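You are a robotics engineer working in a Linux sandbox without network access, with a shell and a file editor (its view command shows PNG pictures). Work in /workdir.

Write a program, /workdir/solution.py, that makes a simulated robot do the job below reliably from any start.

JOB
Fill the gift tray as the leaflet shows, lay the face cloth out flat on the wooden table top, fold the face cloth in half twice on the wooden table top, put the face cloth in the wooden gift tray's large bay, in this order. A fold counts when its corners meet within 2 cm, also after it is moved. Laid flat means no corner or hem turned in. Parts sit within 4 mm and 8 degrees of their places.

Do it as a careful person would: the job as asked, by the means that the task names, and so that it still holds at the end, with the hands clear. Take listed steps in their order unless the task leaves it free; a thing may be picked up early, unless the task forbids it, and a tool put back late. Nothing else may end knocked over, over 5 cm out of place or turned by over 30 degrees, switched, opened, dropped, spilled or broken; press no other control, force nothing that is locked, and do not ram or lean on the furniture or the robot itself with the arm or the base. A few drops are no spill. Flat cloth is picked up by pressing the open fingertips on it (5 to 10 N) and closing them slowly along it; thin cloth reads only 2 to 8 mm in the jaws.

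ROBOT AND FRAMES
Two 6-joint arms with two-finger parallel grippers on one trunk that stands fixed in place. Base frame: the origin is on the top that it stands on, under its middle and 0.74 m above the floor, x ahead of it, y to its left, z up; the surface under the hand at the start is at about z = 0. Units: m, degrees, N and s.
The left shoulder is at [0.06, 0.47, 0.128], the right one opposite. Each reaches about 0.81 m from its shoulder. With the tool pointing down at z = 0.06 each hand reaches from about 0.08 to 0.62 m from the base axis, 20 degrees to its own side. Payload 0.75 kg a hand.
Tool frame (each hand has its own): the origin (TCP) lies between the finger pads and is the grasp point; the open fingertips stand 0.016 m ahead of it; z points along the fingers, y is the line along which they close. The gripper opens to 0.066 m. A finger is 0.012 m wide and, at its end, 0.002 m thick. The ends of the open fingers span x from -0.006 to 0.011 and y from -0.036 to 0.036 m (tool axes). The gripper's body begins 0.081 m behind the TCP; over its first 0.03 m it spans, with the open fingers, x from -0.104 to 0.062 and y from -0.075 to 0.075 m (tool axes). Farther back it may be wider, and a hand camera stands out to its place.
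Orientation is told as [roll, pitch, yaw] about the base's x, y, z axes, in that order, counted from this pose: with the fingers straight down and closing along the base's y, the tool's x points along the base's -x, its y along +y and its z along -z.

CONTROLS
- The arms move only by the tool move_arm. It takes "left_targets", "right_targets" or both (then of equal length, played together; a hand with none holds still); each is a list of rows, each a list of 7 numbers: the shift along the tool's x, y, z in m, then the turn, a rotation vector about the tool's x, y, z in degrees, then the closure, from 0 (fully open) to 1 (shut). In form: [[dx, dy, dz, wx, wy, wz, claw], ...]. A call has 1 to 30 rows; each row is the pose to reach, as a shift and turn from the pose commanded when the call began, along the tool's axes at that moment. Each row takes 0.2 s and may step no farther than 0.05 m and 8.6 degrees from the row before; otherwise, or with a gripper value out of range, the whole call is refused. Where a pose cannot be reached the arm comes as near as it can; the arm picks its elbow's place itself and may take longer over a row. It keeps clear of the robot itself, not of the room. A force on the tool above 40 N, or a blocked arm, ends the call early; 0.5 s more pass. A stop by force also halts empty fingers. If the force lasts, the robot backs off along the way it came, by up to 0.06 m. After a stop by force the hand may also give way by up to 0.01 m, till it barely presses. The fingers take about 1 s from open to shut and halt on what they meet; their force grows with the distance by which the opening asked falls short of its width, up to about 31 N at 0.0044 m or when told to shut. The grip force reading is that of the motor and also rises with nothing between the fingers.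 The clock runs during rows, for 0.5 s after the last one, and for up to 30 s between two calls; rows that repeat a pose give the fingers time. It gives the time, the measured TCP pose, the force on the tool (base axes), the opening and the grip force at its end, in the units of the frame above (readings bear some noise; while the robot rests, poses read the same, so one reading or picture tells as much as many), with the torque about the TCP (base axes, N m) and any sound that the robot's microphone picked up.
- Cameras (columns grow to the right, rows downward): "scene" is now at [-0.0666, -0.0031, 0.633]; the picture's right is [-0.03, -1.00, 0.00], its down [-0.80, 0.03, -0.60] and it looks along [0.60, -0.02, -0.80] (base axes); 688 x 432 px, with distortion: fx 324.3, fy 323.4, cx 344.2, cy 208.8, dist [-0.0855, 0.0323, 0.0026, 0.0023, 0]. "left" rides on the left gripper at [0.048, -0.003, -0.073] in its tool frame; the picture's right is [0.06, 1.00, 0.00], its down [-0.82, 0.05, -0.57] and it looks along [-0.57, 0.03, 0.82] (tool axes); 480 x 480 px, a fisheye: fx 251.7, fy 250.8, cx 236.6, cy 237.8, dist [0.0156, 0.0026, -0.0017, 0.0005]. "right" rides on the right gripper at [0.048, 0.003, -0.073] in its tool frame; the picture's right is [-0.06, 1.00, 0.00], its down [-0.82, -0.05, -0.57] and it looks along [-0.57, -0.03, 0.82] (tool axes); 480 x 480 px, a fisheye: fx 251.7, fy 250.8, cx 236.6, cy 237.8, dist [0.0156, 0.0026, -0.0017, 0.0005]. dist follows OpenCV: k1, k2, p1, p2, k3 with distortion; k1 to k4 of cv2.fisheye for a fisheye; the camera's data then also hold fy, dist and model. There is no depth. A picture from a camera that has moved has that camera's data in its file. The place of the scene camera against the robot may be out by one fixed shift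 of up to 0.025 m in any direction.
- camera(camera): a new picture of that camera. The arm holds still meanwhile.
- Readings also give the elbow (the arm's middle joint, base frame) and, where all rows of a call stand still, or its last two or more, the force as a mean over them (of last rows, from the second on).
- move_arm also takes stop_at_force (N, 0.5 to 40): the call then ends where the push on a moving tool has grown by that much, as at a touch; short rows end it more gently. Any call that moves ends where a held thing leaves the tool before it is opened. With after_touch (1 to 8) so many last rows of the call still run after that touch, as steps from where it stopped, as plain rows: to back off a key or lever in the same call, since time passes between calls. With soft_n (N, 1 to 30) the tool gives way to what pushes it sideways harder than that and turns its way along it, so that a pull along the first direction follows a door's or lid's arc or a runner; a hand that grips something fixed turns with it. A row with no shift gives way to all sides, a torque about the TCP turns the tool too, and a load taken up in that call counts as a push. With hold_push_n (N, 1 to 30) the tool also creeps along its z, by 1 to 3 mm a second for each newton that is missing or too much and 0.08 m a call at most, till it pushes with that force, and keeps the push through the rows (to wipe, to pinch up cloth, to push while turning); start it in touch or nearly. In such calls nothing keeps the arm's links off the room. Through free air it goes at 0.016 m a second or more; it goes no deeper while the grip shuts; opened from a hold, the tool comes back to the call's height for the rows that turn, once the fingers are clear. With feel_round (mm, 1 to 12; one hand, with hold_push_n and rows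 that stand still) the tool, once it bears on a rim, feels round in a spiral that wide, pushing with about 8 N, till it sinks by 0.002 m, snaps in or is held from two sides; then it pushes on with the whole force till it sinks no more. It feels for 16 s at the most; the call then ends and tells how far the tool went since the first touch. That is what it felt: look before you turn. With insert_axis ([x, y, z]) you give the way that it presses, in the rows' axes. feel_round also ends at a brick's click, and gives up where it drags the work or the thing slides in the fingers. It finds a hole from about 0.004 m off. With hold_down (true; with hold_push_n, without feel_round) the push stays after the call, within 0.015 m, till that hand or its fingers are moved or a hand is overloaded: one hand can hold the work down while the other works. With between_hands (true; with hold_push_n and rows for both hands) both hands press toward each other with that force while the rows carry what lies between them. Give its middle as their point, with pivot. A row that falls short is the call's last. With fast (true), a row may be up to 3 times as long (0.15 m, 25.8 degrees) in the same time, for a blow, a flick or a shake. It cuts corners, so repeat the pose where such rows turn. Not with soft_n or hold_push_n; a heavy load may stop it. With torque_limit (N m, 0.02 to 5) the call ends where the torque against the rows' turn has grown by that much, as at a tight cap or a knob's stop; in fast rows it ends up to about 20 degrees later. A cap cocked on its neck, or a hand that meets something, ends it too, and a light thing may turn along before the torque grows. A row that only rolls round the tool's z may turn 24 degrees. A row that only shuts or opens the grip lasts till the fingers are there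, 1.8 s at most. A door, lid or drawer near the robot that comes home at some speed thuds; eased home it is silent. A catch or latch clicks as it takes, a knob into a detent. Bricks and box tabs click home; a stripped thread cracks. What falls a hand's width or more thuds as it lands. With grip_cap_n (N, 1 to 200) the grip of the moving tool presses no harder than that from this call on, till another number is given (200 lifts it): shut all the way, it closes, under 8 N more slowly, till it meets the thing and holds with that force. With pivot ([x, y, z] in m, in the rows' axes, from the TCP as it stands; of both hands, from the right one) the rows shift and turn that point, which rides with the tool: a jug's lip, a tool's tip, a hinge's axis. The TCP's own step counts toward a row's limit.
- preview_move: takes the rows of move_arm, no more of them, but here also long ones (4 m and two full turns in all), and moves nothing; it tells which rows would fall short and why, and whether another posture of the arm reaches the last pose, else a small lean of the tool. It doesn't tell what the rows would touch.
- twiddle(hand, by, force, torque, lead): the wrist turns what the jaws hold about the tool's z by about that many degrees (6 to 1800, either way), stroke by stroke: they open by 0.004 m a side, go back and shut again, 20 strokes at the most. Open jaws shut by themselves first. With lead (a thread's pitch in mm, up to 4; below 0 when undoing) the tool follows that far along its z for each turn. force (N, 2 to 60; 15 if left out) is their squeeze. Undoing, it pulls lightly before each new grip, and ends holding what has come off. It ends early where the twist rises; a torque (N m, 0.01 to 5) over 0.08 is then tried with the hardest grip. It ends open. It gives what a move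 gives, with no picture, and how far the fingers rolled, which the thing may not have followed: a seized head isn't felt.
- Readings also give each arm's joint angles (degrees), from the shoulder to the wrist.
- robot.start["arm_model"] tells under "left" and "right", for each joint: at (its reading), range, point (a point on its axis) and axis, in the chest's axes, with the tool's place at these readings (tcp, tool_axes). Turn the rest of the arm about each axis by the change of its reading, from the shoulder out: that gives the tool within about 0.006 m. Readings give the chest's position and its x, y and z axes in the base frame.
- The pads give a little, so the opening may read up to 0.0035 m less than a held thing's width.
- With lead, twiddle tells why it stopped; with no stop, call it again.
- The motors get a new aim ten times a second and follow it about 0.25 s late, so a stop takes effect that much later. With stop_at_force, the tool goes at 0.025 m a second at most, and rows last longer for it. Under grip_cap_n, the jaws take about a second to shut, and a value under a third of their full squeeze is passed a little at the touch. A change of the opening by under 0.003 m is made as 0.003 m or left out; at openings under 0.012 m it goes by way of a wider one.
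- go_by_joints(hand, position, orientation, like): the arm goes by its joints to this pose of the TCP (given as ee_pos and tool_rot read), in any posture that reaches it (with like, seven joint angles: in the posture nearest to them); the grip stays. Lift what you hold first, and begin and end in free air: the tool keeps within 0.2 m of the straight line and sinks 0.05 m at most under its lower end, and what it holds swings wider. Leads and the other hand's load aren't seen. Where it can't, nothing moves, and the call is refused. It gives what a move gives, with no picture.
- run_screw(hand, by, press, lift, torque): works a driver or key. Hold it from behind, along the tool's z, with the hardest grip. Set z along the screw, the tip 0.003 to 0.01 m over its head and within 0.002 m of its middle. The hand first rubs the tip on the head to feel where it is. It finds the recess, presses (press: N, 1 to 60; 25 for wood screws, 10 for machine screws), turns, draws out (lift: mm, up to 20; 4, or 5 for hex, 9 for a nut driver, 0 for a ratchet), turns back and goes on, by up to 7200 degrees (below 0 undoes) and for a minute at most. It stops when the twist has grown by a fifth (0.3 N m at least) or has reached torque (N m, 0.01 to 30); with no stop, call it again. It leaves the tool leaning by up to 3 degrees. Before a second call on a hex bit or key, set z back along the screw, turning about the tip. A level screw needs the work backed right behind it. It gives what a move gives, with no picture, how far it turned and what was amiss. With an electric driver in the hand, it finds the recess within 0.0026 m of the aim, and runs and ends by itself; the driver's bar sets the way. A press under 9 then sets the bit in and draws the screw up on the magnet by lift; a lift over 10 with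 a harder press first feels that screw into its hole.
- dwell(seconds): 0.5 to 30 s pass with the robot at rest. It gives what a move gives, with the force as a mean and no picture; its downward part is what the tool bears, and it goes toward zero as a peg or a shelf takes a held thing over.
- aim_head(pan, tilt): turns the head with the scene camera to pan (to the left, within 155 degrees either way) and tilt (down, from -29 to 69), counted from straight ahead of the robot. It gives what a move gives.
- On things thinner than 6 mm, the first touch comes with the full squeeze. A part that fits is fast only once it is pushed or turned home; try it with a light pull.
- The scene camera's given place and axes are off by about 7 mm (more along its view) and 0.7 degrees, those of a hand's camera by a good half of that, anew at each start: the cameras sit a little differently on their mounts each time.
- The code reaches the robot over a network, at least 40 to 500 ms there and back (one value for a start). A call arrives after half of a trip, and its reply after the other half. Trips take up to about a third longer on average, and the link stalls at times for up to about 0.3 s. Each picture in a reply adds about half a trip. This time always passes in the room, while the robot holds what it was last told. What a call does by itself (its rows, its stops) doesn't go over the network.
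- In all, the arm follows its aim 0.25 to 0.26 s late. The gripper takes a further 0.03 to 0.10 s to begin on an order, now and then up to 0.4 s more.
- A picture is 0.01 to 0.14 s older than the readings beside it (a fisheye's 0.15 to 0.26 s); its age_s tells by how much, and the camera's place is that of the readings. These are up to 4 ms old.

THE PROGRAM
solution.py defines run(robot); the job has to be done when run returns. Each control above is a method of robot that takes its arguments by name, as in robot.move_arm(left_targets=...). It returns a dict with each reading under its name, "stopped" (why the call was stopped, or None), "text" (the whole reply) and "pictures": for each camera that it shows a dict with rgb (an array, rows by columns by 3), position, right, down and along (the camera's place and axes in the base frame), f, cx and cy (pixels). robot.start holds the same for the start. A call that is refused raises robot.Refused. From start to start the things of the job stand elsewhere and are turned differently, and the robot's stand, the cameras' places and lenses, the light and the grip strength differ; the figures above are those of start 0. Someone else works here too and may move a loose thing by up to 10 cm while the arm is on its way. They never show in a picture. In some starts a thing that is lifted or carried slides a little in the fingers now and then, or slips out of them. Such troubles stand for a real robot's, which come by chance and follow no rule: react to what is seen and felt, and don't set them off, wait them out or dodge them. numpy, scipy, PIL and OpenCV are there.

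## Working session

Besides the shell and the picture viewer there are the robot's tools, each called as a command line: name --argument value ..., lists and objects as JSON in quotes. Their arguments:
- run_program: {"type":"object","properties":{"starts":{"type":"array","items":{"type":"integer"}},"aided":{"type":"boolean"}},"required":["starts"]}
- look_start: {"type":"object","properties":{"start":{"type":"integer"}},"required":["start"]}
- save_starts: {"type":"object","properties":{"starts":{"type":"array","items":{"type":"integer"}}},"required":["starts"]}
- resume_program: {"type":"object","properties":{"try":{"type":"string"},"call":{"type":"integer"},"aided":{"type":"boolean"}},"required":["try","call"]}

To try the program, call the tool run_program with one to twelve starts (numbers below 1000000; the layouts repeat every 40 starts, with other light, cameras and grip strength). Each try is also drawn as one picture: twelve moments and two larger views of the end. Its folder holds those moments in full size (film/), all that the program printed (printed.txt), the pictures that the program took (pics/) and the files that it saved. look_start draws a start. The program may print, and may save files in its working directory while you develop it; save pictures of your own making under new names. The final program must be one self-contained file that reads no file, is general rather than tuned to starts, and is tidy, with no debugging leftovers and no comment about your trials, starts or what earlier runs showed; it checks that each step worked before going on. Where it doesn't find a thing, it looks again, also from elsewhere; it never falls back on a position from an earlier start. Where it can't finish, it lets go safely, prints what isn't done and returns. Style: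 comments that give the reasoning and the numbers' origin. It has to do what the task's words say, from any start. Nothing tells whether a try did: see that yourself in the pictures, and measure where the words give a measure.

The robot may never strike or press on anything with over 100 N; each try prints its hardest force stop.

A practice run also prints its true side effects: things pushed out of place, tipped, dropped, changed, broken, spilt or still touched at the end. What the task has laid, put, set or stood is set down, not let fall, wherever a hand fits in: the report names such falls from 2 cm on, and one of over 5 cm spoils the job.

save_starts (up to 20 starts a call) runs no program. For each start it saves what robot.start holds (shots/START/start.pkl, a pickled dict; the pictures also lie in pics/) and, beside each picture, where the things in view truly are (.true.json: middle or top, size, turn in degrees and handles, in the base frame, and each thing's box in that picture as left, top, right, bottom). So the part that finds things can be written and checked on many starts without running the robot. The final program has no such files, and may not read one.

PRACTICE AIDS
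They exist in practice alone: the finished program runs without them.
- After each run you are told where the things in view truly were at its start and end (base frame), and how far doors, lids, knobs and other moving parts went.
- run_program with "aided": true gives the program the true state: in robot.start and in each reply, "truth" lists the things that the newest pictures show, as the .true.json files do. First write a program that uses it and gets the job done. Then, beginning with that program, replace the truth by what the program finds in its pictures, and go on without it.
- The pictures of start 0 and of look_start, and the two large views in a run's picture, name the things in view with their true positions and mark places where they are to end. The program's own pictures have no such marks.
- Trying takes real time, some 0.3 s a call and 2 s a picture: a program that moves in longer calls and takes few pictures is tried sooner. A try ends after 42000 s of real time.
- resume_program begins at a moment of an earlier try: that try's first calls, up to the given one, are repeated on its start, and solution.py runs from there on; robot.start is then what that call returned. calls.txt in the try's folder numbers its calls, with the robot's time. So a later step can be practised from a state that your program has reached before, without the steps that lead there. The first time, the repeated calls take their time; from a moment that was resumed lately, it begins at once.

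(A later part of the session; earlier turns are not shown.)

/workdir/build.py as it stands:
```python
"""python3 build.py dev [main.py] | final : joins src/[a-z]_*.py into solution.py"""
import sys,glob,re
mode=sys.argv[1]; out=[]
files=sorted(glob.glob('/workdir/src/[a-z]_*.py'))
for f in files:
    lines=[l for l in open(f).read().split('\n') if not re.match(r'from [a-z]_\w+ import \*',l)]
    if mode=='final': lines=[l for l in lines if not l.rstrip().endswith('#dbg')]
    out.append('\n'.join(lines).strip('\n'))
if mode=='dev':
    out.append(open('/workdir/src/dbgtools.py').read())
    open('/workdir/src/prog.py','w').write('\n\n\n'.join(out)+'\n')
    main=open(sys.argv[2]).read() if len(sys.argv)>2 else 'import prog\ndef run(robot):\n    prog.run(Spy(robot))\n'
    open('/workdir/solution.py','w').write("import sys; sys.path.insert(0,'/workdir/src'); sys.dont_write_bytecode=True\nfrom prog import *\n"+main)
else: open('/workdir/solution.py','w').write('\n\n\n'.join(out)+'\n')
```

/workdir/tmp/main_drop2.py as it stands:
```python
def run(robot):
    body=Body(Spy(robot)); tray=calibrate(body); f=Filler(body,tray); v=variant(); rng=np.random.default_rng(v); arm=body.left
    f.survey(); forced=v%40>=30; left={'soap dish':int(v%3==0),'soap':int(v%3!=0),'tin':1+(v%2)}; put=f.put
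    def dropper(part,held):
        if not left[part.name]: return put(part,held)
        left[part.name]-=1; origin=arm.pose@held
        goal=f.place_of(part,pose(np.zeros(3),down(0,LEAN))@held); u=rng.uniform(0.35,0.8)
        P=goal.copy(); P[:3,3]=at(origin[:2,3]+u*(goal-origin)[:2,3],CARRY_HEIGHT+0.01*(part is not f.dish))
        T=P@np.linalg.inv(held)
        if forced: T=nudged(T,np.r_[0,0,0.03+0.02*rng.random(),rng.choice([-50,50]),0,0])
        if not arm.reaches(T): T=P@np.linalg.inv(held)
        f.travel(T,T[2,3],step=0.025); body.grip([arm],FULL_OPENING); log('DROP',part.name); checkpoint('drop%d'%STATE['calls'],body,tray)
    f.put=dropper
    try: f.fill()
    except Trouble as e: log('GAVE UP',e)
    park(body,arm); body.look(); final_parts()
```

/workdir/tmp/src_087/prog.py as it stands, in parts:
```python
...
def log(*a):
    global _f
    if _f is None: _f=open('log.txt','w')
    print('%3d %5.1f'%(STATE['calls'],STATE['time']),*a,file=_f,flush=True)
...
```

```bash
cd /workdir; cat src/b_fit.py
```

```text
from a_geom import *
# ----------------------------------------------------------------------------
# Fitting solid models to a picture.  A model's edges are projected, the colour
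# step that each should show is predicted by casting a ray on either side of
# it, and the pose is moved till the predicted steps lie on the seen ones.
# ----------------------------------------------------------------------------
WOOD = vec(185, 146, 100)       # the table top; every picture is balanced to this colour
HAZE = 10                       # added before taking a hue, so that the noise of near-black has none
SIDE_SHADE = 0.62               # upright faces get about this share of the light on level ones


class Solid:
    """A convex block between two level outlines (counter-clockwise), maybe with holes."""

    def __init__(self, foot, z0, z1, colour, top=None, holes=()):
        top = foot if top is None else top
        self.low = np.column_stack([foot, np.full(len(foot), z0)])
        self.high = np.column_stack([top, np.full(len(top), z1)])
        sides = unit(np.cross(np.roll(self.low, -1, 0) - self.low, self.high - self.low))
        self.normals = np.vstack([sides, UP, -UP])
        self.levels = np.r_[np.sum(sides * self.low, 1), z1, -z0]
        self.colour, self.holes = vec(*colour), holes

    def span(self, origin, dirs):
        """Where rays enter and leave the block, and the faces there."""
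        slope = dirs @ self.normals.T
        t = (self.levels - self.normals @ origin) / np.where(np.abs(slope) < 1e-9, 1e-9, slope)
        t_in, t_out = np.where(slope < 0, t, -9), np.where(slope >= 0, t, 9)
        return t_in.max(1), t_out.min(1), t_in.argmax(1), t_out.argmin(1)

    def hit(self, origin, dirs):
        """Range to the block along each ray (inf for a miss) and the upward part of the face hit."""
        t_in, t_out, face, _ = self.span(origin, dirs)
        up = self.normals[face, 2]
        for hole in self.holes:
            h_in, h_out, _, h_face = hole.span(origin, dirs)
            through = (h_in < t_in + 1e-6) & (h_out > t_in)
            t_in, up = np.where(through, h_out, t_in), np.where(through, -hole.normals[h_face, 2], up)
        return np.where((t_in < t_out - 1e-6) & (t_in > 0), t_in, np.inf), up

    def gaps(self, points):
        """About how far each point is outside the block; its holes are open at the top."""
        gaps = (points @ self.normals.T - self.levels).max(1)
        for hole in self.holes:
            gaps = np.maximum(gaps, -np.delete(points @ hole.normals.T - hole.levels, -2, 1).max(1))
        return gaps

    def edges(self):
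        pairs = [(ring, np.roll(ring, -1, 0)) for ring in (self.low, self.high)] + [(self.low, self.high)]
        own = np.concatenate([np.stack(pair, 1) for pair in pairs])
        return np.concatenate([own] + [hole.edges() for hole in self.holes])


def rectangle(x0, x1, y0, y1):
    return vec([x0, y0], [x1, y0], [x1, y1], [x0, y1])


def centred(size_x, size_y, x=0.0, y=0.0):
    return rectangle(x - size_x / 2, x + size_x / 2, y - size_y / 2, y + size_y / 2)


def circle(radius, x=0.0, y=0.0):
    return np.array([radius * toward(a) + (x, y) for a in range(0, 360, 10)])


class Model:
    """Solids in one frame, with points spread along their edges.

    It is recognised by the patch of colour that passes the test `own`; that patch lies
    within `radius` of the point `pivot`.
    """

    def __init__(self, solids, spacing=0.003, own=None, pivot=(0, 0, 0), radius=0.1):
        self.solids, self.own, self.pivot, self.radius = solids, own, vec(*pivot), radius
        points, tangents = [], []
        for a, b in np.concatenate([s.edges() for s in solids]):
            n = max(1, round(np.linalg.norm(b - a) / spacing))
            points.append(a + (np.arange(n)[:, None] + 0.5) / n * (b - a))
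            tangents.append(np.tile(unit(b - a), (n, 1)))
        self.points, self.tangents = np.concatenate(points), np.concatenate(tangents)


def balance(view):
    """Scales the picture's channels so that the table has its standard colour."""
    h, w = view.rgb.shape[:2]
    pixels = np.mgrid[8:w:8, 8:h:8].reshape(2, -1).T
    pixels = pixels[view.shows(pixels)]
    spots = view.on_level(pixels, 0.0)
    colours = view.rgb[pixels[:, 1], pixels[:, 0]] + 1
    red, blue = np.log(colours[:, 0] / colours[:, 1]), np.log(colours[:, 2] / colours[:, 1])
    wood = (spots[:, 0] < 0.8) & (red > 0.1) & (red < 0.4) & (blue < -0.22) & (colours[:, 1] > 60)
    if wood.sum() > 40:
        view.rgb = view.rgb * (WOOD / np.median(colours[wood], 0)).astype(np.float32)
    return view


def render(view, scene, pixels):
    """Expected colour (zero where unknown) and range at the pixels for a scene of (model, pose) pairs."""
    dirs = view.rays(pixels)
    ranges, colours = np.full(len(dirs), np.inf), np.zeros((len(dirs), 3))
    for model, T in scene:
        origin, local = (view.T[:3, 3] - T[:3, 3]) @ T[:3, :3], dirs @ T[:3, :3]
        for solid in model.solids:
            t, up = solid.hit(origin, local)
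            nearer = t < ranges - 1e-5
            ranges[nearer] = t[nearer]
            colours[nearer] = solid.colour * np.where(up[nearer, None] > 0.9, 1.0, SIDE_SHADE)
    return colours, ranges


def looks(rgb):
    """Hue and a little of the brightness: shadows change the latter, so it counts less."""
    return np.concatenate([unit(rgb + HAZE), 0.12 * np.log(rgb.sum(-1, keepdims=True) + 3 * HAZE)], -1)


def visible_edges(view, scene):
    """The edge points of the scene's first model that should show as a clean step.

    Gives them with their pixels, normals in the picture, and the looks of both sides;
    the first side is always a known surface, the second is nan if it is not.
    """
    model, T = scene[0]
    points = apply(T, model.points)
    pixels = view.project(points)
    along = view.project(points + 0.001 * model.tangents @ T[:3, :3].T) - pixels
    distance = np.linalg.norm(points - view.T[:3, 3], axis=1)
    # Edges that point nearly at the camera have no clear direction in the picture.
    keep = view.shows(pixels, 6) & (np.linalg.norm(along, axis=1) * distance > 0.0003 * view.focal[0])
    points, pixels, distance = model.points[keep], pixels[keep], distance[keep]
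    normal = unit(along[keep])[:, ::-1] * (1, -1)
    colours, ranges = render(view, scene, np.concatenate([pixels + k * normal for k in (-0.1, 0.1, -1.5, 1.5)]))
    sides, ranges = looks(colours).reshape(4, -1, 4), ranges.reshape(4, -1)
    step, beyond = sides[1] - sides[0], np.abs(sides[:2] - sides[2:]).max(0)
    # No second step may lie within the blur's width; beside a step in hue, one in shade does no harm.
    in_hue = np.linalg.norm(step[:, :3], axis=1) > 0.05
    alone = (beyond[:, :3].max(1) < 0.025) & (in_hue | (beyond[:, 3] < 0.01))
    keep = (np.abs(ranges[:2].min(0) - distance) < 0.0015) & (np.linalg.norm(step, axis=1) > 0.03) & alone
    sides = np.where(colours.reshape(4, -1, 3)[:2].any(-1, keepdims=True), sides[:2], np.nan)
    flip = np.isnan(sides[0, :, :1])
    normal, sides = np.where(flip, -normal, normal), np.where(flip, sides[::-1], sides)
    return points[keep], pixels[keep], normal[keep], sides[0, keep], sides[1, keep]


def find_edges(view, scene, reach):
    """Looks up to `reach` pixels across each visible edge point for the step that it should make.

    Gives the model's points, their normals, the pixels found (nan for none) and weights.
    """
    points, pixels, normal, first, second = visible_edges(view, scene)
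    if not len(points):
        return points, normal, pixels, np.zeros(0)
    ks = np.arange(-reach - 2.5, reach + 2.6, 0.5)
    line = pixels[:, None] + ks[:, None] * normal[:, None]
    along = normal[:, None, ::-1] * (1, -1)
    profile = np.mean([view.sample(line + k * along) for k in (-1.5, 0, 1.5)], 0)
    # Steps are peaks of the colour's change, its grey part turned down.
    change = profile[:, 6:-2] - profile[:, 2:-6]
    change = np.linalg.norm(change - 0.6 * change.mean(-1, keepdims=True), axis=-1)
    peak = (change[:, 1:-1] >= change[:, :-2]) & (change[:, 1:-1] > change[:, 2:])
    ks, seen = ks[5:-5], looks(profile)
    before, after, first, second = seen[:, 1:-9], seen[:, 9:-1], first[:, None], second[:, None]
    # Of several steps the best is the one that goes the expected way between the expected colours.
    # Against an unknown background any step away from the thing's own colour will do.
    off_before = np.linalg.norm(before - first, axis=-1)
    known = np.sum((after - before) * (second - first), -1) / np.sum((second - first) ** 2, -1)
    unknown = (np.linalg.norm(after - first, axis=-1) - off_before) / 0.1
    off_after = np.linalg.norm(after - second, axis=-1)
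    score = np.clip(np.where(np.isnan(known), unknown, known), 0, 1) * peak * np.exp(
        -((off_before + np.where(np.isnan(known), off_before, off_after)) / 0.3) ** 2 - 0.5 * (ks / (reach + 1)) ** 2)
    best, rows = score.argmax(1), np.arange(len(score))
    a, b, c = (change[rows, best + k] for k in range(3))
    found = pixels + (ks[best] + 0.25 * (a - c) / np.minimum(a - 2 * b + c, -1e-6))[:, None] * normal
    found[score[rows, best] < 0.15] = np.nan
    return points, normal, found, np.minimum(b / 25, 1) * np.sqrt(score[rows, best])


def fit(views, arrange, spread, reaches, start=0.0):
    """Finds the parameters x for which arrange(x), a (camera pose, scene) for each view, matches the pictures.

    The edges of each scene's first entry are used, sought within each of `reaches` in turn.
    x is drawn toward zero with the standard deviations `spread`.  Gives x, and for each
    view the share and number of the visible edge points that are met within a pixel.
    """
    spread = np.asarray(spread, float)
    z = start / spread
    for reach in reaches:
        edges = []
        for view, (camera, scene) in zip(views, arrange(z * spread)):
            view.T = camera
            edges.append(find_edges(view, scene, reach))
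        # Neighbouring points err alike, so no picture counts for more than 150 of them.
        weight = np.concatenate([w * np.sqrt(150 / max(len(w), 150)) for _, _, _, w in edges])

        def gaps(z):
            return [np.sum((view.project(apply(scene[0][1], points), camera) - found) * normal, 1)
                    for view, (camera, scene), (points, normal, found, _) in zip(views, arrange(z * spread), edges)]

        def residuals(z):       # Cauchy's loss: a wrong edge far off pulls little
            g, scale = np.nan_to_num(np.concatenate(gaps(z))), reach / 4
            return np.r_[weight * np.sign(g) * scale * np.sqrt(np.log1p((g / scale) ** 2)), 0.5 * z]

        z = least_squares(residuals, z, method='lm', max_nfev=10 * (len(z) + 1)).x
    for view, (camera, _) in zip(views, arrange(z * spread)):
        view.T = camera
    met = [np.abs(np.nan_to_num(g, nan=9)) < 1 for g in gaps(z)]
    return z * spread, [(m.sum() / max(len(m), 1), int(m.sum())) for m in met]


def fit_pose(view, model, T, rest, shift, tilt, spin, reaches=(8, 5, 3, 2)):
    """The model's pose near T, with the share and number of its edge points that are met.

    shift (m), tilt and spin (degrees) say how far off T may be; `rest` is the rest of the scene.
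    """
    camera, pivot, back = view.T, pose(model.pivot), pose(-model.pivot)

    def placed(x):
        return nudged(T @ pivot, x) @ back

    x, [met] = fit([view], lambda x: [(camera, [(model, placed(x))] + rest)],
                   [*np.broadcast_to(shift, 3), tilt, tilt, spin], reaches)
    return (placed(x), *met)


def match(view, model, poses, rest, reach):
    """Coarse search: draws the model in each pose and slides the patch of its own colour
    `reach` pixels around.  The poses share one pivot.  Gives them slid home, the best first."""
    pivot = apply(poses[0], model.pivot)
    middle = view.project(pivot)
    half = model.radius * view.focal[0] / np.linalg.norm(pivot - view.T[:3, 3])
    cell = max(1.0, half / 24)

    def grid(cells):
        return middle + cell * np.stack(np.meshgrid(*[np.arange(-cells, cells + 1)] * 2), -1)

    n, m = int(half / cell), int(reach / cell) + 1

    def drawn(scene, cells):
        colours, _ = render(view, scene, grid(cells).reshape(-1, 2))
        return model.own(*tints(colours)).reshape(2 * cells + 1, -1).astype(np.float32)

    seen = view.sample(grid(n + m), cv2.GaussianBlur(view.mask(model.own).astype(np.float32), (0, 0), 0.4 * cell))
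    seen *= 1 - cv2.dilate(drawn(rest, n + m), np.ones((3, 3)))     # known things of a like colour
    results = []
    for T in poses:
        patch = cv2.GaussianBlur(drawn([(model, T)], n), (0, 0), 0.6)
        _, score, _, place = cv2.minMaxLoc(cv2.matchTemplate(seen, patch - 0.3 * cv2.dilate(
            patch, np.ones((7, 7))), cv2.TM_CCORR))
        moved = view.on_level(middle + cell * (vec(*place) - m), pivot[2])[0]
        results.append((-score / np.sqrt(patch.sum() + 1), pose(moved - pivot) @ T))
    return [T for _, T in sorted(results, key=lambda r: r[0])]


def blobs(view, mask, z, smallest, largest):
    """The outlines (n x 2, on the level z) of the mask's patches within an area range, largest first."""
    mask = cv2.morphologyEx(cv2.morphologyEx(mask, cv2.MORPH_CLOSE, np.ones((3, 3))), cv2.MORPH_OPEN, np.ones((3, 3)))
    found = []
    for contour in cv2.findContours(mask, cv2.RETR_EXTERNAL, cv2.CHAIN_APPROX_NONE)[0]:
        if len(contour) > 12:
            outline = view.on_level(contour[:, 0], z)[:, :2].astype(np.float32)
            if smallest < cv2.contourArea(outline) < largest:
                found.append(outline)
    return sorted(found, key=cv2.contourArea, reverse=True)


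class Skin:
    """A block's surface as points 5 mm apart, each with the colour test that it should pass.

    Matching these to several pictures is coarser than fitting edges, but needs no first guess
    of the attitude, so it finds a thing that has tumbled.  Points count from the block's middle.
    """

    def __init__(self, solid, tests, is_second=lambda x, y, z: x != x, shiny=False):
        self.middle = (solid.low.mean(0) + solid.high.mean(0)) / 2
        grid = 0.005 * (np.mgrid[-10:10, -10:10, -10:10].reshape(3, -1).T + 0.5)
        heights = (grid + self.middle) @ solid.normals.T - solid.levels
        shell = np.abs(heights.max(1)) < 0.0025
        self.normals = solid.normals[heights.argmax(1)][shell]
        self.points = grid[shell] - heights.max(1)[shell, None] * self.normals
        self.tests, self.kinds, self.shiny = tests, is_second(*self.points.T).astype(int), shiny

    def evidence(self, view, scene):
        """Half-size maps: for each test +1 where it passes, -1 where it fails and 0 where that tells
        nothing (in the dark, or on a known thing of that colour); last the range to the known scene."""
        pixels = np.mgrid[:view.rgb.shape[1]:2, :view.rgb.shape[0]:2].T
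        colours, ranges = render(view, scene, pixels.reshape(-1, 2))
        lit = view.shows(pixels) & (view.rgb[::2, ::2].max(-1) > 45)
        layers = []
        for test in self.tests:
            known = test(*tints(colours)).reshape(lit.shape).astype(np.uint8)
            layer = np.where(view.mask(test)[::2, ::2], 1.0 - cv2.dilate(known, np.ones((3, 3))), -1.0 * lit)
            layers.append(cv2.GaussianBlur(layer, (0, 0), 0.7))
        return np.dstack(layers + [np.minimum(ranges, 9).reshape(lit.shape)]).astype(np.float32)

    def score(self, views, maps, places, turns):
        """For each pose, the sum of the evidence over the points that show, and the sum's upper limit."""
        R = turns.as_matrix().transpose(0, 2, 1)
        points, normals = self.points @ R + places[:, None], self.normals @ R
        total, limit = 0, 1e-9
        for view, image in zip(views, maps):
            sight = points - view.T[:3, 3]
            distance = np.linalg.norm(sight, axis=-1)
            facing = -np.sum(sight * normals, -1) / distance
            seen = view.sample(view.project(points) / 2, image)
            weight = np.maximum(facing, 0) * (distance < seen[..., -1] + 0.003) * (distance.mean() / distance) ** 2
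            if self.shiny:      # bare metal looks grey only where it mirrors the room, not the table
                weight *= (self.kinds > 0) | (sight[..., 2] / distance + 2 * facing * normals[..., 2] > 0.15)
            total += np.sum(weight * seen[:, np.arange(len(self.kinds)), self.kinds], 1)
            limit += weight.sum(1)
        return total, limit

    def locate(self, views, scenes, around):
        """The best pose near the first view's ray to `around`, and how well it agrees (-1 to 1).

        Of many random poses the better ones climb on, each by the best of twelve shrinking random steps.
        """
        maps = [self.evidence(view, scene) for view, scene in zip(views, scenes)]
        random = np.random.RandomState(0)
        ray = around - views[0].T[:3, 3]
        places = around + 0.033 * random.uniform(-1, 1, (3000, 3)) @ vec([1, 0, 0], [0, 1, 0], ray / ray[2])
        turns = Rotation.from_quat(random.normal(size=(3000, 4)))
        for k, count in enumerate(np.geomspace(80, 4, 28).astype(int)):
            total, limit = self.score(views, maps, places, turns)
            best = total.reshape(-1, 12).argmax(1) + np.arange(0, len(total), 12)
            best = np.repeat(best[np.argsort(-total[best])[:count]], 12)
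            step = random.normal(0, 0.89 ** k, (len(best), 6))
            step[::12] = 0
            places, turns = places[best] + 0.008 * step[:, :3], Rotation.from_rotvec(0.35 * step[:, 3:]) * turns[best]
        T = pose(places[0], turns[0].as_matrix())
        flipped = T @ pose(np.zeros(3), turn([180, 0, 0]))
        T = max(T, flipped, key=lambda T: sum(self.print_shown(*pair, T) for pair in zip(views, scenes)))
        return T @ pose(-self.middle), total[best[0]] / max(limit[best[0]], 0.3 * len(self.points))

    def print_shown(self, view, scene, T):
        """How well a close view shows the middle of the top face; negative if that is plain.

        Print or slats make the brightness vary by a tenth or more within 3 mm, a plain face by a fiftieth.
        """
        patch = 0.001 * np.mgrid[-12:13, -9:10].T
        points = apply(T, np.insert(patch, 2, self.points[:, 2].max(), -1))
        pixels, sight = view.project(points), points.mean((0, 1)) - view.T[:3, 3]
        clear = np.mean(render(view, scene, pixels.reshape(-1, 2))[1] > np.linalg.norm(sight))
        light = np.log(view.sample(pixels)[..., 1] + HAZE)
        contrast = np.std(cv2.GaussianBlur(light, (0, 0), 0.6) - cv2.GaussianBlur(light, (0, 0), 3))
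        if view.fisheye and -unit(sight) @ T[:3, 2] > 0.15: log('    print %.3f facing %.2f clear %.2f' % (contrast, -unit(sight) @ T[:3, 2], clear))  #dbg
        return view.fisheye * max(-unit(sight) @ T[:3, 2] - 0.15, 0) * clear ** 4 * np.clip(contrast / 0.035 - 1, -1, 1)
```

```bash
cd /workdir; sed -i 's/u=rng.uniform(0.35,0.8)/u=rng.uniform(0.35,0.8) if v<40 else rng.uniform(0.15,0.95)/' tmp/main_drop2.py; python3 build.py dev tmp/main_drop2.py; cat > tmp/ds.sh <<'E'
for d in /workdir/runs/$1*; do echo "== $(basename $d) $(grep -c . $d/log.txt)"; grep -h "DROP\|LOCATED\|plan turn\|TROUBLE\|GAVE\|PARTS\|RESULT.*None" $d/log.txt | sed 's/^ *\([0-9]*\) *[0-9.]* /\1 /; s/ err \[.*//' | cut -c1-120 | grep -v "RESULT"; done
E
```

```text
(no output)
```

run_program --starts '[5,6,8,30,53,54,55,56,57,58,59,60]' --aided true

```text
start 5: the program ran to its end; ended at 515 s after 308 calls; force stops 0; side effects: none; picture: runs/088_start5/film.png
truly, at the start (base frame, m): wooden gift tray middle [0.316, 0.44, 0.018], turned -90.0 degrees; slatted soap dish middle [0.486, 0.535, 0.024], turned -90.0 degrees; blossom bath soap middle [0.486, 0.445, 0.021], turned -90.0 degrees; hand balm tin middle [0.468, 0.321, 0.025], turned -104.0 degrees; face cloth middle [0.432, -0.371, 0.007], its own corners [[0.433, -0.423, 0.008], [0.616, -0.472, 0.024], [0.344, -0.367, 0.008], [0.277, -0.244, 0.003]], 62% lying open; wooden table top top [0.346, 0.12, 0.0], turned -90.0 degrees; wooden gift tray's large bay top [0.316, 0.487, 0.006], turned -90.0 degrees; gift board middle [0.486, 0.45, 0.004], turned -90.0 degrees; microwave door middle [0.346, -0.804, 0.311], turned to 0.0 degrees (shut 0.0, open 100.0); bath gift leaflet middle [0.648, 0.547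, 0.133], turned -89.0 degrees; top left sink unit drawer middle [0.375, -0.891, 0.047], slid to 0.0 (shut 0.0, open 0.475)
truly, at the end (base frame, m): wooden gift tray middle [0.317, 0.441, 0.018], turned -90.0 degrees; slatted soap dish middle [0.353, 0.341, 0.022], turned -90.0 degrees; blossom bath soap middle [0.352, 0.342, 0.045], turned -90.0 degrees; hand balm tin middle [0.261, 0.342, 0.023], turned -89.0 degrees; face cloth middle [0.432, -0.371, 0.007], its own corners [[0.433, -0.423, 0.008], [0.616, -0.472, 0.024], [0.344, -0.367, 0.008], [0.277, -0.244, 0.003]], 62% lying open; wooden table top top [0.346, 0.12, 0.0], turned -90.0 degrees; wooden gift tray's large bay top [0.317, 0.488, 0.006], turned -90.0 degrees; microwave door middle [0.346, -0.804, 0.311], turned to 0.0 degrees (shut 0.0, open 100.0); gift board middle [0.486, 0.45, 0.004], turned -90.0 degrees; bath gift leaflet middle [0.648, 0.547, 0.133], turned -89.0 degrees; top left sink unit drawer middle [0.375, -0.891, 0.047], slid to 0.0 (shut 0.0, open 0.475)
truly, parts that move: microwave door turns from 0 (shut) to 100 (open) degrees: 0 at the start, 0 to 0 on the way, 0 at the end; top left sink unit drawer slides from 0 (shut) to 475 (open) mm: 0 at the start, 0 to 0 on the way, 0 at the end
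Trying again, since the tin could not be turned

start 6: the program ran to its end; ended at 482 s after 307 calls; force stops 0; side effects: none; picture: runs/088_start6/film.png
truly, at the start (base frame, m): wooden gift tray middle [0.316, 0.44, 0.018], turned -90.0 degrees; slatted soap dish middle [0.474, 0.566, 0.02], turned -170.0 degrees; blossom bath soap middle [0.486, 0.445, 0.021], turned -90.0 degrees; hand balm tin middle [0.499, 0.38, 0.025], turned 95.0 degrees; face cloth middle [0.404, -0.35, 0.007], its own corners [[0.391, -0.401, 0.008], [0.554, -0.497, 0.024], [0.32, -0.323, 0.008], [0.289, -0.185, 0.003]], 61% lying open; wooden table top top [0.346, 0.12, 0.0], turned -90.0 degrees; wooden gift tray's large bay top [0.316, 0.487, 0.006], turned -90.0 degrees; gift board middle [0.486, 0.45, 0.004], turned -90.0 degrees; bath gift leaflet middle [0.636, 0.55, 0.133], turned -90.0 degrees
truly, at the end (base frame, m): wooden gift tray middle [0.316, 0.44, 0.018], turned -90.0 degrees; slatted soap dish middle [0.351, 0.339, 0.022], turned 90.0 degrees; blossom bath soap middle [0.351, 0.338, 0.045], turned -90.0 degrees; hand balm tin middle [0.26, 0.34, 0.023], turned -38.0 degrees; face cloth middle [0.404, -0.35, 0.007], its own corners [[0.391, -0.401, 0.008], [0.554, -0.497, 0.024], [0.32, -0.323, 0.008], [0.289, -0.185, 0.003]], 61% lying open; wooden table top top [0.346, 0.12, 0.0], turned -90.0 degrees; wooden gift tray's large bay top [0.316, 0.487, 0.006], turned -90.0 degrees; microwave door middle [0.346, -0.804, 0.311], turned to 0.0 degrees (shut 0.0, open 100.0); gift board middle [0.486, 0.45, 0.004], turned -90.0 degrees; microwave turntable middle [0.512, -0.812, 0.219], turned to 0.0 degrees (shut 0.0, open 90.0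); bath gift leaflet middle [0.636, 0.55, 0.133], turned -90.0 degrees; top left sink unit drawer middle [0.375, -0.891, 0.047], slid to 0.0 (shut 0.0, open 0.475)
truly, parts that move: microwave door turns from 0 (shut) to 100 (open) degrees: 0 at the start, 0 to 0 on the way, 0 at the end; top left sink unit drawer slides from 0 (shut) to 475 (open) mm: 0 at the start, 0 to 0 on the way, 0 at the end; microwave turntable turns from 0 (shut) to 90 (open) degrees: 0 at the start, 0 to 0 on the way, 0 at the end

start 8: the program ran to its end; ended at 536 s after 301 calls; force stops 0; side effects: none; picture: runs/088_start8/film.png
truly, at the start (base frame, m): wooden gift tray middle [0.316, 0.39, 0.018], turned -90.0 degrees; slatted soap dish middle [0.486, 0.485, 0.024], turned -90.0 degrees; blossom bath soap middle [0.486, 0.395, 0.021], turned -90.0 degrees; hand balm tin middle [0.469, 0.248, 0.021], turned 28.0 degrees; face cloth middle [0.39, -0.416, 0.007], its own corners [[0.381, -0.468, 0.008], [0.551, -0.55, 0.024], [0.304, -0.395, 0.008], [0.262, -0.261, 0.003]], 62% lying open; wooden table top top [0.346, 0.07, 0.0], turned -90.0 degrees; wooden gift tray's large bay top [0.316, 0.437, 0.006], turned -90.0 degrees; gift board middle [0.486, 0.4, 0.004], turned -90.0 degrees; bath gift leaflet middle [0.636, 0.5, 0.133], turned -90.0 degrees
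truly, at the end (base frame, m): wooden gift tray middle [0.319, 0.39, 0.018], turned -90.0 degrees; slatted soap dish middle [0.357, 0.29, 0.022], turned -90.0 degrees; blossom bath soap middle [0.357, 0.29, 0.045], turned -90.0 degrees; hand balm tin middle [0.264, 0.29, 0.023], turned 64.0 degrees; face cloth middle [0.39, -0.416, 0.007], its own corners [[0.381, -0.468, 0.008], [0.551, -0.55, 0.024], [0.304, -0.395, 0.008], [0.262, -0.261, 0.003]], 62% lying open; wooden table top top [0.346, 0.07, 0.0], turned -90.0 degrees; wooden gift tray's large bay top [0.319, 0.437, 0.006], turned -90.0 degrees; microwave door middle [0.346, -0.854, 0.311], turned to 0.0 degrees (shut 0.0, open 100.0); gift board middle [0.486, 0.4, 0.004], turned -90.0 degrees; bath gift leaflet middle [0.636, 0.5, 0.133], turned -90.0 degrees
truly, parts that move: microwave door turns from 0 (shut) to 100 (open) degrees: 0 at the start, 0 to 0 on the way, 0 at the end; microwave turntable turns from 0 (shut) to 90 (open) degrees: 0 at the start, 0 to 0 on the way, 0 at the end

start 30: the program ran to its end; ended at 446 s after 277 calls; force stops 0; side effects: none; picture: runs/088_start30/film.png
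truly, at the start (base frame, m): wooden gift tray middle [0.316, 0.44, 0.018], turned -90.0 degrees; slatted soap dish middle [0.486, 0.535, 0.024], turned -90.0 degrees; blossom bath soap middle [0.486, 0.445, 0.021], turned -90.0 degrees; hand balm tin middle [0.478, 0.381, 0.025], turned 85.0 degrees; face cloth middle [0.398, -0.354, 0.007], its own corners [[0.372, -0.4, 0.008], [0.506, -0.533, 0.024], [0.323, -0.306, 0.008], [0.328, -0.166, 0.003]], 62% lying open; wooden table top top [0.346, 0.12, 0.0], turned -90.0 degrees; wooden gift tray's large bay top [0.316, 0.487, 0.006], turned -90.0 degrees; gift board middle [0.486, 0.45, 0.004], turned -90.0 degrees
truly, at the end (base frame, m): wooden gift tray middle [0.315, 0.44, 0.018], turned -90.0 degrees; slatted soap dish middle [0.351, 0.339, 0.022], turned -90.0 degrees; blossom bath soap middle [0.352, 0.338, 0.045], turned -90.0 degrees; hand balm tin middle [0.258, 0.341, 0.023], turned -176.0 degrees; face cloth middle [0.398, -0.354, 0.007], its own corners [[0.372, -0.4, 0.008], [0.506, -0.533, 0.024], [0.323, -0.306, 0.008], [0.328, -0.166, 0.003]], 62% lying open; wooden table top top [0.346, 0.12, 0.0], turned -90.0 degrees; wooden gift tray's large bay top [0.315, 0.487, 0.006], turned -90.0 degrees; microwave door middle [0.346, -0.804, 0.311], turned to 0.0 degrees (shut 0.0, open 100.0); gift board middle [0.486, 0.45, 0.004], turned -90.0 degrees; bath gift leaflet middle [0.643, 0.546, 0.133], turned -91.0 degrees; top left sink unit drawer middle [0.375, -0.891, 0.047], slid to 0.0 (shut 0.0, open 0.475)
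truly, parts that move: microwave door turns from 0 (shut) to 100 (open) degrees: 0 at the start, 0 to 0 on the way, 0 at the end; top left sink unit drawer slides from 0 (shut) to 475 (open) mm: 0 at the start, 0 to 0 on the way, 0 at the end

start 53: the program ran to its end; ended at 462 s after 311 calls; force stops 0; side effects: none; picture: runs/088_start53/film.png
truly, at the start (base frame, m): wooden gift tray middle [0.31, 0.454, 0.018], turned -90.0 degrees; slatted soap dish middle [0.486, 0.535, 0.024], turned -90.0 degrees; blossom bath soap middle [0.486, 0.445, 0.021], turned -90.0 degrees; hand balm tin middle [0.375, 0.233, 0.017], turned 13.0 degrees; face cloth middle [0.367, -0.361, 0.007], its own corners [[0.35, -0.41, 0.008], [0.504, -0.519, 0.024], [0.285, -0.326, 0.008], [0.266, -0.187, 0.003]], 62% lying open; wooden table top top [0.346, 0.12, 0.0], turned -90.0 degrees; wooden gift tray's large bay top [0.31, 0.501, 0.006], turned -90.0 degrees; gift board middle [0.486, 0.45, 0.004], turned -90.0 degrees
truly, at the end (base frame, m): wooden gift tray middle [0.308, 0.456, 0.018], turned -91.0 degrees; slatted soap dish middle [0.343, 0.356, 0.022], turned -90.0 degrees; blossom bath soap middle [0.343, 0.355, 0.045], turned -91.0 degrees; hand balm tin middle [0.25, 0.356, 0.023], turned -18.0 degrees; face cloth middle [0.367, -0.361, 0.007], its own corners [[0.35, -0.41, 0.008], [0.504, -0.519, 0.024], [0.285, -0.326, 0.008], [0.266, -0.187, 0.003]], 62% lying open; wooden table top top [0.346, 0.12, 0.0], turned -90.0 degrees; wooden gift tray's large bay top [0.308, 0.503, 0.006], turned -91.0 degrees; microwave door middle [0.346, -0.804, 0.311], turned to 0.0 degrees (shut 0.0, open 100.0); gift board middle [0.486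, 0.45, 0.004], turned -90.0 degrees; bath gift leaflet middle [0.636, 0.55, 0.133], turned -90.0 degrees
truly, parts that move: microwave door turns from 0 (shut) to 100 (open) degrees: 0 at the start, 0 to 0 on the way, 0 at the end; top left sink unit drawer slides from 0 (shut) to 475 (open) mm: 0 at the start, 0 to 0 on the way, 0 at the end

start 54: the program ran to its end; ended at 325 s after 247 calls; force stops 0; side effects: none; picture: runs/088_start54/film.png
truly, at the start (base frame, m): wooden gift tray middle [0.316, 0.44, 0.018], turned -90.0 degrees; slatted soap dish middle [0.486, 0.535, 0.024], turned -90.0 degrees; blossom bath soap middle [0.486, 0.445, 0.021], turned -90.0 degrees; hand balm tin middle [0.577, 0.254, 0.017], turned 152.0 degrees; face cloth middle [0.401, -0.354, 0.007], its own corners [[0.41, -0.405, 0.008], [0.598, -0.423, 0.024], [0.312, -0.364, 0.008], [0.227, -0.253, 0.003]], 62% lying open; wooden table top top [0.346, 0.12, 0.0], turned -90.0 degrees; wooden gift tray's large bay top [0.316, 0.487, 0.006], turned -90.0 degrees; gift board middle [0.486, 0.45, 0.004], turned -90.0 degrees; bath gift leaflet middle [0.644, 0.539, 0.133], turned -91.0 degrees
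truly, at the end (base frame, m): wooden gift tray middle [0.32, 0.438, 0.018], turned -90.0 degrees; slatted soap dish middle [0.357, 0.338, 0.022], turned -90.0 degrees; blossom bath soap middle [0.357, 0.337, 0.045], turned -90.0 degrees; hand balm tin middle [0.264, 0.338, 0.023], turned 66.0 degrees; face cloth middle [0.401, -0.354, 0.007], its own corners [[0.41, -0.405, 0.008], [0.598, -0.423, 0.024], [0.312, -0.364, 0.008], [0.227, -0.253, 0.003]], 62% lying open; wooden table top top [0.346, 0.12, 0.0], turned -90.0 degrees; wooden gift tray's large bay top [0.32, 0.485, 0.006], turned -90.0 degrees; microwave door middle [0.346, -0.804, 0.311], turned to 0.0 degrees (shut 0.0, open 100.0); gift board middle [0.486, 0.45, 0.004], turned -90.0 degrees; microwave turntable middle [0.511, -0.812, 0.219], turned to 0.0 degrees (shut 0.0, open 90.0); bath gift leaflet middle [0.644, 0.539, 0.133], turned -91.0 degrees; top left sink unit drawer middle [0.375, -0.891, 0.047], slid to 0.0 (shut 0.0, open 0.475)
truly, parts that move: microwave door turns from 0 (shut) to 100 (open) degrees: 0 at the start, 0 to 0 on the way, 0 at the end; top left sink unit drawer slides from 0 (shut) to 475 (open) mm: 0 at the start, 0 to 0 on the way, 0 at the end; microwave turntable turns from 0 (shut) to 90 (open) degrees: 0 at the start, 0 to 0 on the way, 0 at the end

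start 55: the program ran to its end; ended at 780 s after 360 calls; force stops 0; side effects: none; picture: runs/088_start55/film.png
truly, at the start (base frame, m): wooden gift tray middle [0.309, 0.446, 0.018], turned -93.0 degrees; slatted soap dish middle [0.486, 0.535, 0.024], turned -90.0 degrees; blossom bath soap middle [0.486, 0.445, 0.021], turned -90.0 degrees; hand balm tin middle [0.491, 0.267, 0.017], turned -52.0 degrees; face cloth middle [0.49, -0.331, 0.007], its own corners [[0.474, -0.381, 0.008], [0.634, -0.483, 0.024], [0.406, -0.3, 0.008], [0.381, -0.162, 0.003]], 62% lying open; wooden table top top [0.346, 0.12, 0.0], turned -90.0 degrees; wooden gift tray's large bay top [0.311, 0.493, 0.006], turned -93.0 degrees; gift board middle [0.486, 0.45, 0.004], turned -90.0 degrees; bath gift leaflet middle [0.636, 0.55, 0.133], turned -90.0 degrees
truly, at the end (base frame, m): wooden gift tray middle [0.308, 0.444, 0.018], turned -93.0 degrees; slatted soap dish middle [0.337, 0.342, 0.022], turned -93.0 degrees; blossom bath soap middle [0.337, 0.342, 0.045], turned -93.0 degrees; hand balm tin middle [0.246, 0.348, 0.023], turned -166.0 degrees; face cloth middle [0.49, -0.331, 0.007], its own corners [[0.474, -0.381, 0.008], [0.634, -0.483, 0.024], [0.406, -0.3, 0.008], [0.381, -0.162, 0.003]], 62% lying open; wooden table top top [0.346, 0.12, 0.0], turned -90.0 degrees; wooden gift tray's large bay top [0.31, 0.491, 0.006], turned -93.0 degrees; microwave door middle [0.346, -0.804, 0.311], turned to 0.0 degrees (shut 0.0, open 100.0); gift board middle [0.486, 0.45, 0.004], turned -90.0 degrees; bath gift leaflet middle [0.636, 0.55, 0.133], turned -90.0 degrees; top left sink unit drawer middle [0.375, -0.891, 0.047], slid to 0.0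 (shut 0.0, open 0.475)
truly, parts that move: microwave door turns from 0 (shut) to 100 (open) degrees: 0 at the start, 0 to 0 on the way, 0 at the end; top left sink unit drawer slides from 0 (shut) to 475 (open) mm: 0 at the start, 0 to 0 on the way, 0 at the end
Trying again, since an arm is held up
Trying again, since an arm is held up
Trying again, since an arm is held up
Trying again, since an arm is held up
Trying again, since an arm is held up
Trying again, since an arm is held up
Trying again, since an arm is held up
Trying again, since an arm is held up
Trying again, since an arm is held up
Trying again, since an arm is held up
Trying again, since an arm is held up
Trying again, since an arm is held up

start 56: the program ran to its end; ended at 420 s after 268 calls; force stops 0; side effects: none; picture: runs/088_start56/film.png
truly, at the start (base frame, m): wooden gift tray middle [0.316, 0.44, 0.018], turned -90.0 degrees; slatted soap dish middle [0.486, 0.535, 0.024], turned -90.0 degrees; blossom bath soap middle [0.486, 0.445, 0.021], turned -90.0 degrees; hand balm tin middle [0.48, 0.326, 0.025], turned -63.0 degrees; face cloth middle [0.385, -0.354, 0.007], its own corners [[0.389, -0.405, 0.008], [0.574, -0.442, 0.024], [0.296, -0.355, 0.008], [0.222, -0.236, 0.003]], 62% lying open; wooden table top top [0.346, 0.12, 0.0], turned -90.0 degrees; wooden gift tray's large bay top [0.316, 0.487, 0.006], turned -90.0 degrees; gift board middle [0.486, 0.45, 0.004], turned -90.0 degrees; bath gift leaflet middle [0.636, 0.55, 0.133], turned -90.0 degrees
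truly, at the end (base frame, m): wooden gift tray middle [0.314, 0.44, 0.018], turned -91.0 degrees; slatted soap dish middle [0.35, 0.341, 0.022], turned -90.0 degrees; blossom bath soap middle [0.348, 0.341, 0.045], turned -90.0 degrees; hand balm tin middle [0.257, 0.341, 0.023], turned -45.0 degrees; face cloth middle [0.385, -0.354, 0.007], its own corners [[0.389, -0.405, 0.008], [0.574, -0.442, 0.024], [0.296, -0.355, 0.008], [0.222, -0.236, 0.003]], 62% lying open; wooden table top top [0.346, 0.12, 0.0], turned -90.0 degrees; wooden gift tray's large bay top [0.314, 0.487, 0.006], turned -91.0 degrees; microwave door middle [0.346, -0.804, 0.311], turned to 0.0 degrees (shut 0.0, open 100.0); gift board middle [0.486, 0.45, 0.004], turned -90.0 degrees; bath gift leaflet middle [0.636, 0.55, 0.133], turned -90.0 degrees
truly, parts that move: microwave door turns from 0 (shut) to 100 (open) degrees: 0 at the start, 0 to 0 on the way, 0 at the end; top left sink unit drawer slides from 0 (shut) to 475 (open) mm: 0 at the start, 0 to 0 on the way, 0 at the end

start 57: the program ran to its end; ended at 617 s after 351 calls; force stops 0; side effects: none; picture: runs/088_start57/film.png
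truly, at the start (base frame, m): wooden gift tray middle [0.311, 0.456, 0.018], turned -89.0 degrees; slatted soap dish middle [0.486, 0.535, 0.024], turned -90.0 degrees; blossom bath soap middle [0.486, 0.445, 0.021], turned -90.0 degrees; hand balm tin middle [0.412, 0.204, 0.017], turned 132.0 degrees; face cloth middle [0.391, -0.387, 0.007], its own corners [[0.381, -0.438, 0.008], [0.549, -0.524, 0.024], [0.305, -0.365, 0.008], [0.266, -0.23, 0.003]], 62% lying open; wooden table top top [0.346, 0.12, 0.0], turned -90.0 degrees; wooden gift tray's large bay top [0.31, 0.503, 0.006], turned -89.0 degrees; gift board middle [0.486, 0.45, 0.004], turned -90.0 degrees; microwave door middle [0.346, -0.804, 0.311], turned to 0.0 degrees (shut 0.0, open 100.0); bath gift leaflet middle [0.636, 0.55, 0.133], turned -90.0 degrees; top left sink unit drawer middle [0.375, -0.891, 0.047], slid to 0.0 (shut 0.0, open 0.475)
truly, at the end (base frame, m): wooden gift tray middle [0.313, 0.456, 0.018], turned -89.0 degrees; slatted soap dish middle [0.351, 0.357, 0.022], turned -89.0 degrees; blossom bath soap middle [0.35, 0.356, 0.045], turned -89.0 degrees; hand balm tin middle [0.259, 0.354, 0.023], turned -168.0 degrees; face cloth middle [0.391, -0.387, 0.007], its own corners [[0.381, -0.438, 0.008], [0.549, -0.524, 0.024], [0.305, -0.365, 0.008], [0.266, -0.23, 0.003]], 62% lying open; wooden table top top [0.346, 0.12, 0.0], turned -90.0 degrees; wooden gift tray's large bay top [0.312, 0.503, 0.006], turned -89.0 degrees; microwave door middle [0.346, -0.804, 0.311], turned to 0.0 degrees (shut 0.0, open 100.0); gift board middle [0.486, 0.45, 0.004], turned -90.0 degrees; bath gift leaflet middle [0.636, 0.55, 0.133], turned -90.0 degrees; top left sink unit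 drawer middle [0.375, -0.891, 0.047], slid to 0.0 (shut 0.0, open 0.475)
truly, parts that move: microwave door turns from 0 (shut) to 100 (open) degrees: 0 at the start, 0 to 0 on the way, 0 at the end; top left sink unit drawer slides from 0 (shut) to 475 (open) mm: 0 at the start, 0 to 0 on the way, 0 at the end

start 58: the program ran to its end; ended at 663 s after 355 calls; force stops 0; side effects: none; picture: runs/088_start58/film.png
truly, at the start (base frame, m): wooden gift tray middle [0.31, 0.441, 0.018], turned -90.0 degrees; slatted soap dish middle [0.476, 0.576, 0.02], turned 167.0 degrees; blossom bath soap middle [0.501, 0.422, 0.021], turned -5.0 degrees; hand balm tin middle [0.468, 0.337, 0.025], turned 16.0 degrees; face cloth middle [0.488, -0.343, 0.007], its own corners [[0.474, -0.393, 0.008], [0.636, -0.491, 0.024], [0.404, -0.315, 0.008], [0.374, -0.177, 0.003]], 62% lying open; wooden table top top [0.346, 0.12, 0.0], turned -90.0 degrees; wooden gift tray's large bay top [0.31, 0.488, 0.006], turned -90.0 degrees; gift board middle [0.486, 0.45, 0.004], turned -90.0 degrees; microwave door middle [0.346, -0.804, 0.311], turned to 0.0 degrees (shut 0.0, open 100.0); bath gift leaflet middle [0.639, 0.546, 0.133], turned -91.0 degrees
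truly, at the end (base frame, m): wooden gift tray middle [0.308, 0.442, 0.018], turned -90.0 degrees; slatted soap dish middle [0.343, 0.343, 0.022], turned 90.0 degrees; blossom bath soap middle [0.342, 0.344, 0.045], turned 90.0 degrees; hand balm tin middle [0.252, 0.343, 0.023], turned 99.0 degrees; face cloth middle [0.488, -0.343, 0.007], its own corners [[0.474, -0.393, 0.008], [0.636, -0.491, 0.024], [0.404, -0.315, 0.008], [0.374, -0.177, 0.003]], 62% lying open; wooden table top top [0.346, 0.12, 0.0], turned -90.0 degrees; wooden gift tray's large bay top [0.308, 0.489, 0.006], turned -90.0 degrees; microwave door middle [0.346, -0.804, 0.311], turned to 0.0 degrees (shut 0.0, open 100.0); gift board middle [0.486, 0.45, 0.004], turned -90.0 degrees; bath gift leaflet middle [0.639, 0.546, 0.133], turned -91.0 degrees; top left sink unit drawer middle [0.375, -0.891, 0.047], slid to 0.0 (shut 0.0, open 0.475)
truly, parts that move: microwave door turns from 0 (shut) to 100 (open) degrees: 0 at the start, 0 to 0 on the way, 0 at the end; top left sink unit drawer slides from 0 (shut) to 475 (open) mm: 0 at the start, 0 to 0 on the way, 0 at the end
Trying again, since an arm is held up
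Trying again, since an arm is held up
Trying again, since the tin could not be turned

start 59: the program ran to its end; ended at 529 s after 285 calls; force stops 0; side effects: none; picture: runs/088_start59/film.png
truly, at the start (base frame, m): wooden gift tray middle [0.311, 0.435, 0.018], turned -89.0 degrees; slatted soap dish middle [0.486, 0.535, 0.024], turned -90.0 degrees; blossom bath soap middle [0.486, 0.445, 0.021], turned -90.0 degrees; hand balm tin middle [0.513, 0.295, 0.021], turned 107.0 degrees; face cloth middle [0.455, -0.367, 0.007], its own corners [[0.45, -0.419, 0.008], [0.626, -0.489, 0.024], [0.368, -0.353, 0.008], [0.316, -0.222, 0.003]], 61% lying open; wooden table top top [0.346, 0.12, 0.0], turned -90.0 degrees; wooden gift tray's large bay top [0.31, 0.482, 0.006], turned -89.0 degrees; gift board middle [0.486, 0.45, 0.004], turned -90.0 degrees
truly, at the end (base frame, m): wooden gift tray middle [0.315, 0.433, 0.018], turned -88.0 degrees; slatted soap dish middle [0.354, 0.335, 0.022], turned -88.0 degrees; blossom bath soap middle [0.353, 0.333, 0.045], turned -88.0 degrees; hand balm tin middle [0.261, 0.331, 0.023], turned -177.0 degrees; face cloth middle [0.455, -0.367, 0.007], its own corners [[0.45, -0.419, 0.008], [0.626, -0.489, 0.024], [0.368, -0.353, 0.008], [0.316, -0.222, 0.003]], 61% lying open; wooden table top top [0.346, 0.12, 0.0], turned -90.0 degrees; wooden gift tray's large bay top [0.313, 0.48, 0.006], turned -88.0 degrees; microwave door middle [0.346, -0.804, 0.311], turned to 0.0 degrees (shut 0.0, open 100.0); gift board middle [0.486, 0.45, 0.004], turned -90.0 degrees; bath gift leaflet middle [0.64, 0.555, 0.133], turned -90.0 degrees
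truly, parts that move: microwave door turns from 0 (shut) to 100 (open) degrees: 0 at the start, 0 to 0 on the way, 0 at the end; top left sink unit drawer slides from 0 (shut) to 475 (open) mm: 0 at the start, 0 to 0 on the way, 0 at the end

start 60: the program ran to its end; ended at 374 s after 270 calls; force stops 0; side effects: none; picture: runs/088_start60/film.png
truly, at the start (base frame, m): wooden gift tray middle [0.312, 0.409, 0.018], turned -90.0 degrees; slatted soap dish middle [0.486, 0.535, 0.024], turned -90.0 degrees; blossom bath soap middle [0.486, 0.445, 0.021], turned -90.0 degrees; hand balm tin middle [0.447, 0.666, 0.017], turned 26.0 degrees; face cloth middle [0.452, -0.368, 0.007], its own corners [[0.453, -0.42, 0.008], [0.637, -0.467, 0.024], [0.363, -0.366, 0.008], [0.295, -0.243, 0.003]], 62% lying open; wooden table top top [0.346, 0.12, 0.0], turned -90.0 degrees; wooden gift tray's large bay top [0.312, 0.456, 0.006], turned -90.0 degrees; gift board middle [0.486, 0.45, 0.004], turned -90.0 degrees
truly, at the end (base frame, m): wooden gift tray middle [0.314, 0.408, 0.018], turned -90.0 degrees; slatted soap dish middle [0.35, 0.308, 0.022], turned 90.0 degrees; blossom bath soap middle [0.349, 0.307, 0.045], turned -90.0 degrees; hand balm tin middle [0.259, 0.308, 0.023], turned -8.0 degrees; face cloth middle [0.452, -0.368, 0.007], its own corners [[0.453, -0.42, 0.008], [0.637, -0.467, 0.024], [0.363, -0.366, 0.008], [0.295, -0.243, 0.003]], 62% lying open; wooden table top top [0.346, 0.12, 0.0], turned -90.0 degrees; wooden gift tray's large bay top [0.314, 0.455, 0.006], turned -90.0 degrees; microwave door middle [0.346, -0.804, 0.311], turned to 0.0 degrees (shut 0.0, open 100.0); gift board middle [0.486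, 0.45, 0.004], turned -90.0 degrees; bath gift leaflet middle [0.636, 0.55, 0.133], turned -90.0 degrees; top left sink unit drawer middle [0.375, -0.891, 0.047], slid to 0.0 (shut 0.0, open 0.475)
truly, parts that move: microwave door turns from 0 (shut) to 100 (open) degrees: 0 at the start, 0 to 0 on the way, 0 at the end; microwave turntable turns from 0 (shut) to 90 (open) degrees: 0 at the start, 0 to 0 on the way, 0 at the end; top left sink unit drawer slides from 0 (shut) to 475 (open) mm: 0 at the start, 0 to 0 on the way, 0 at the end
```

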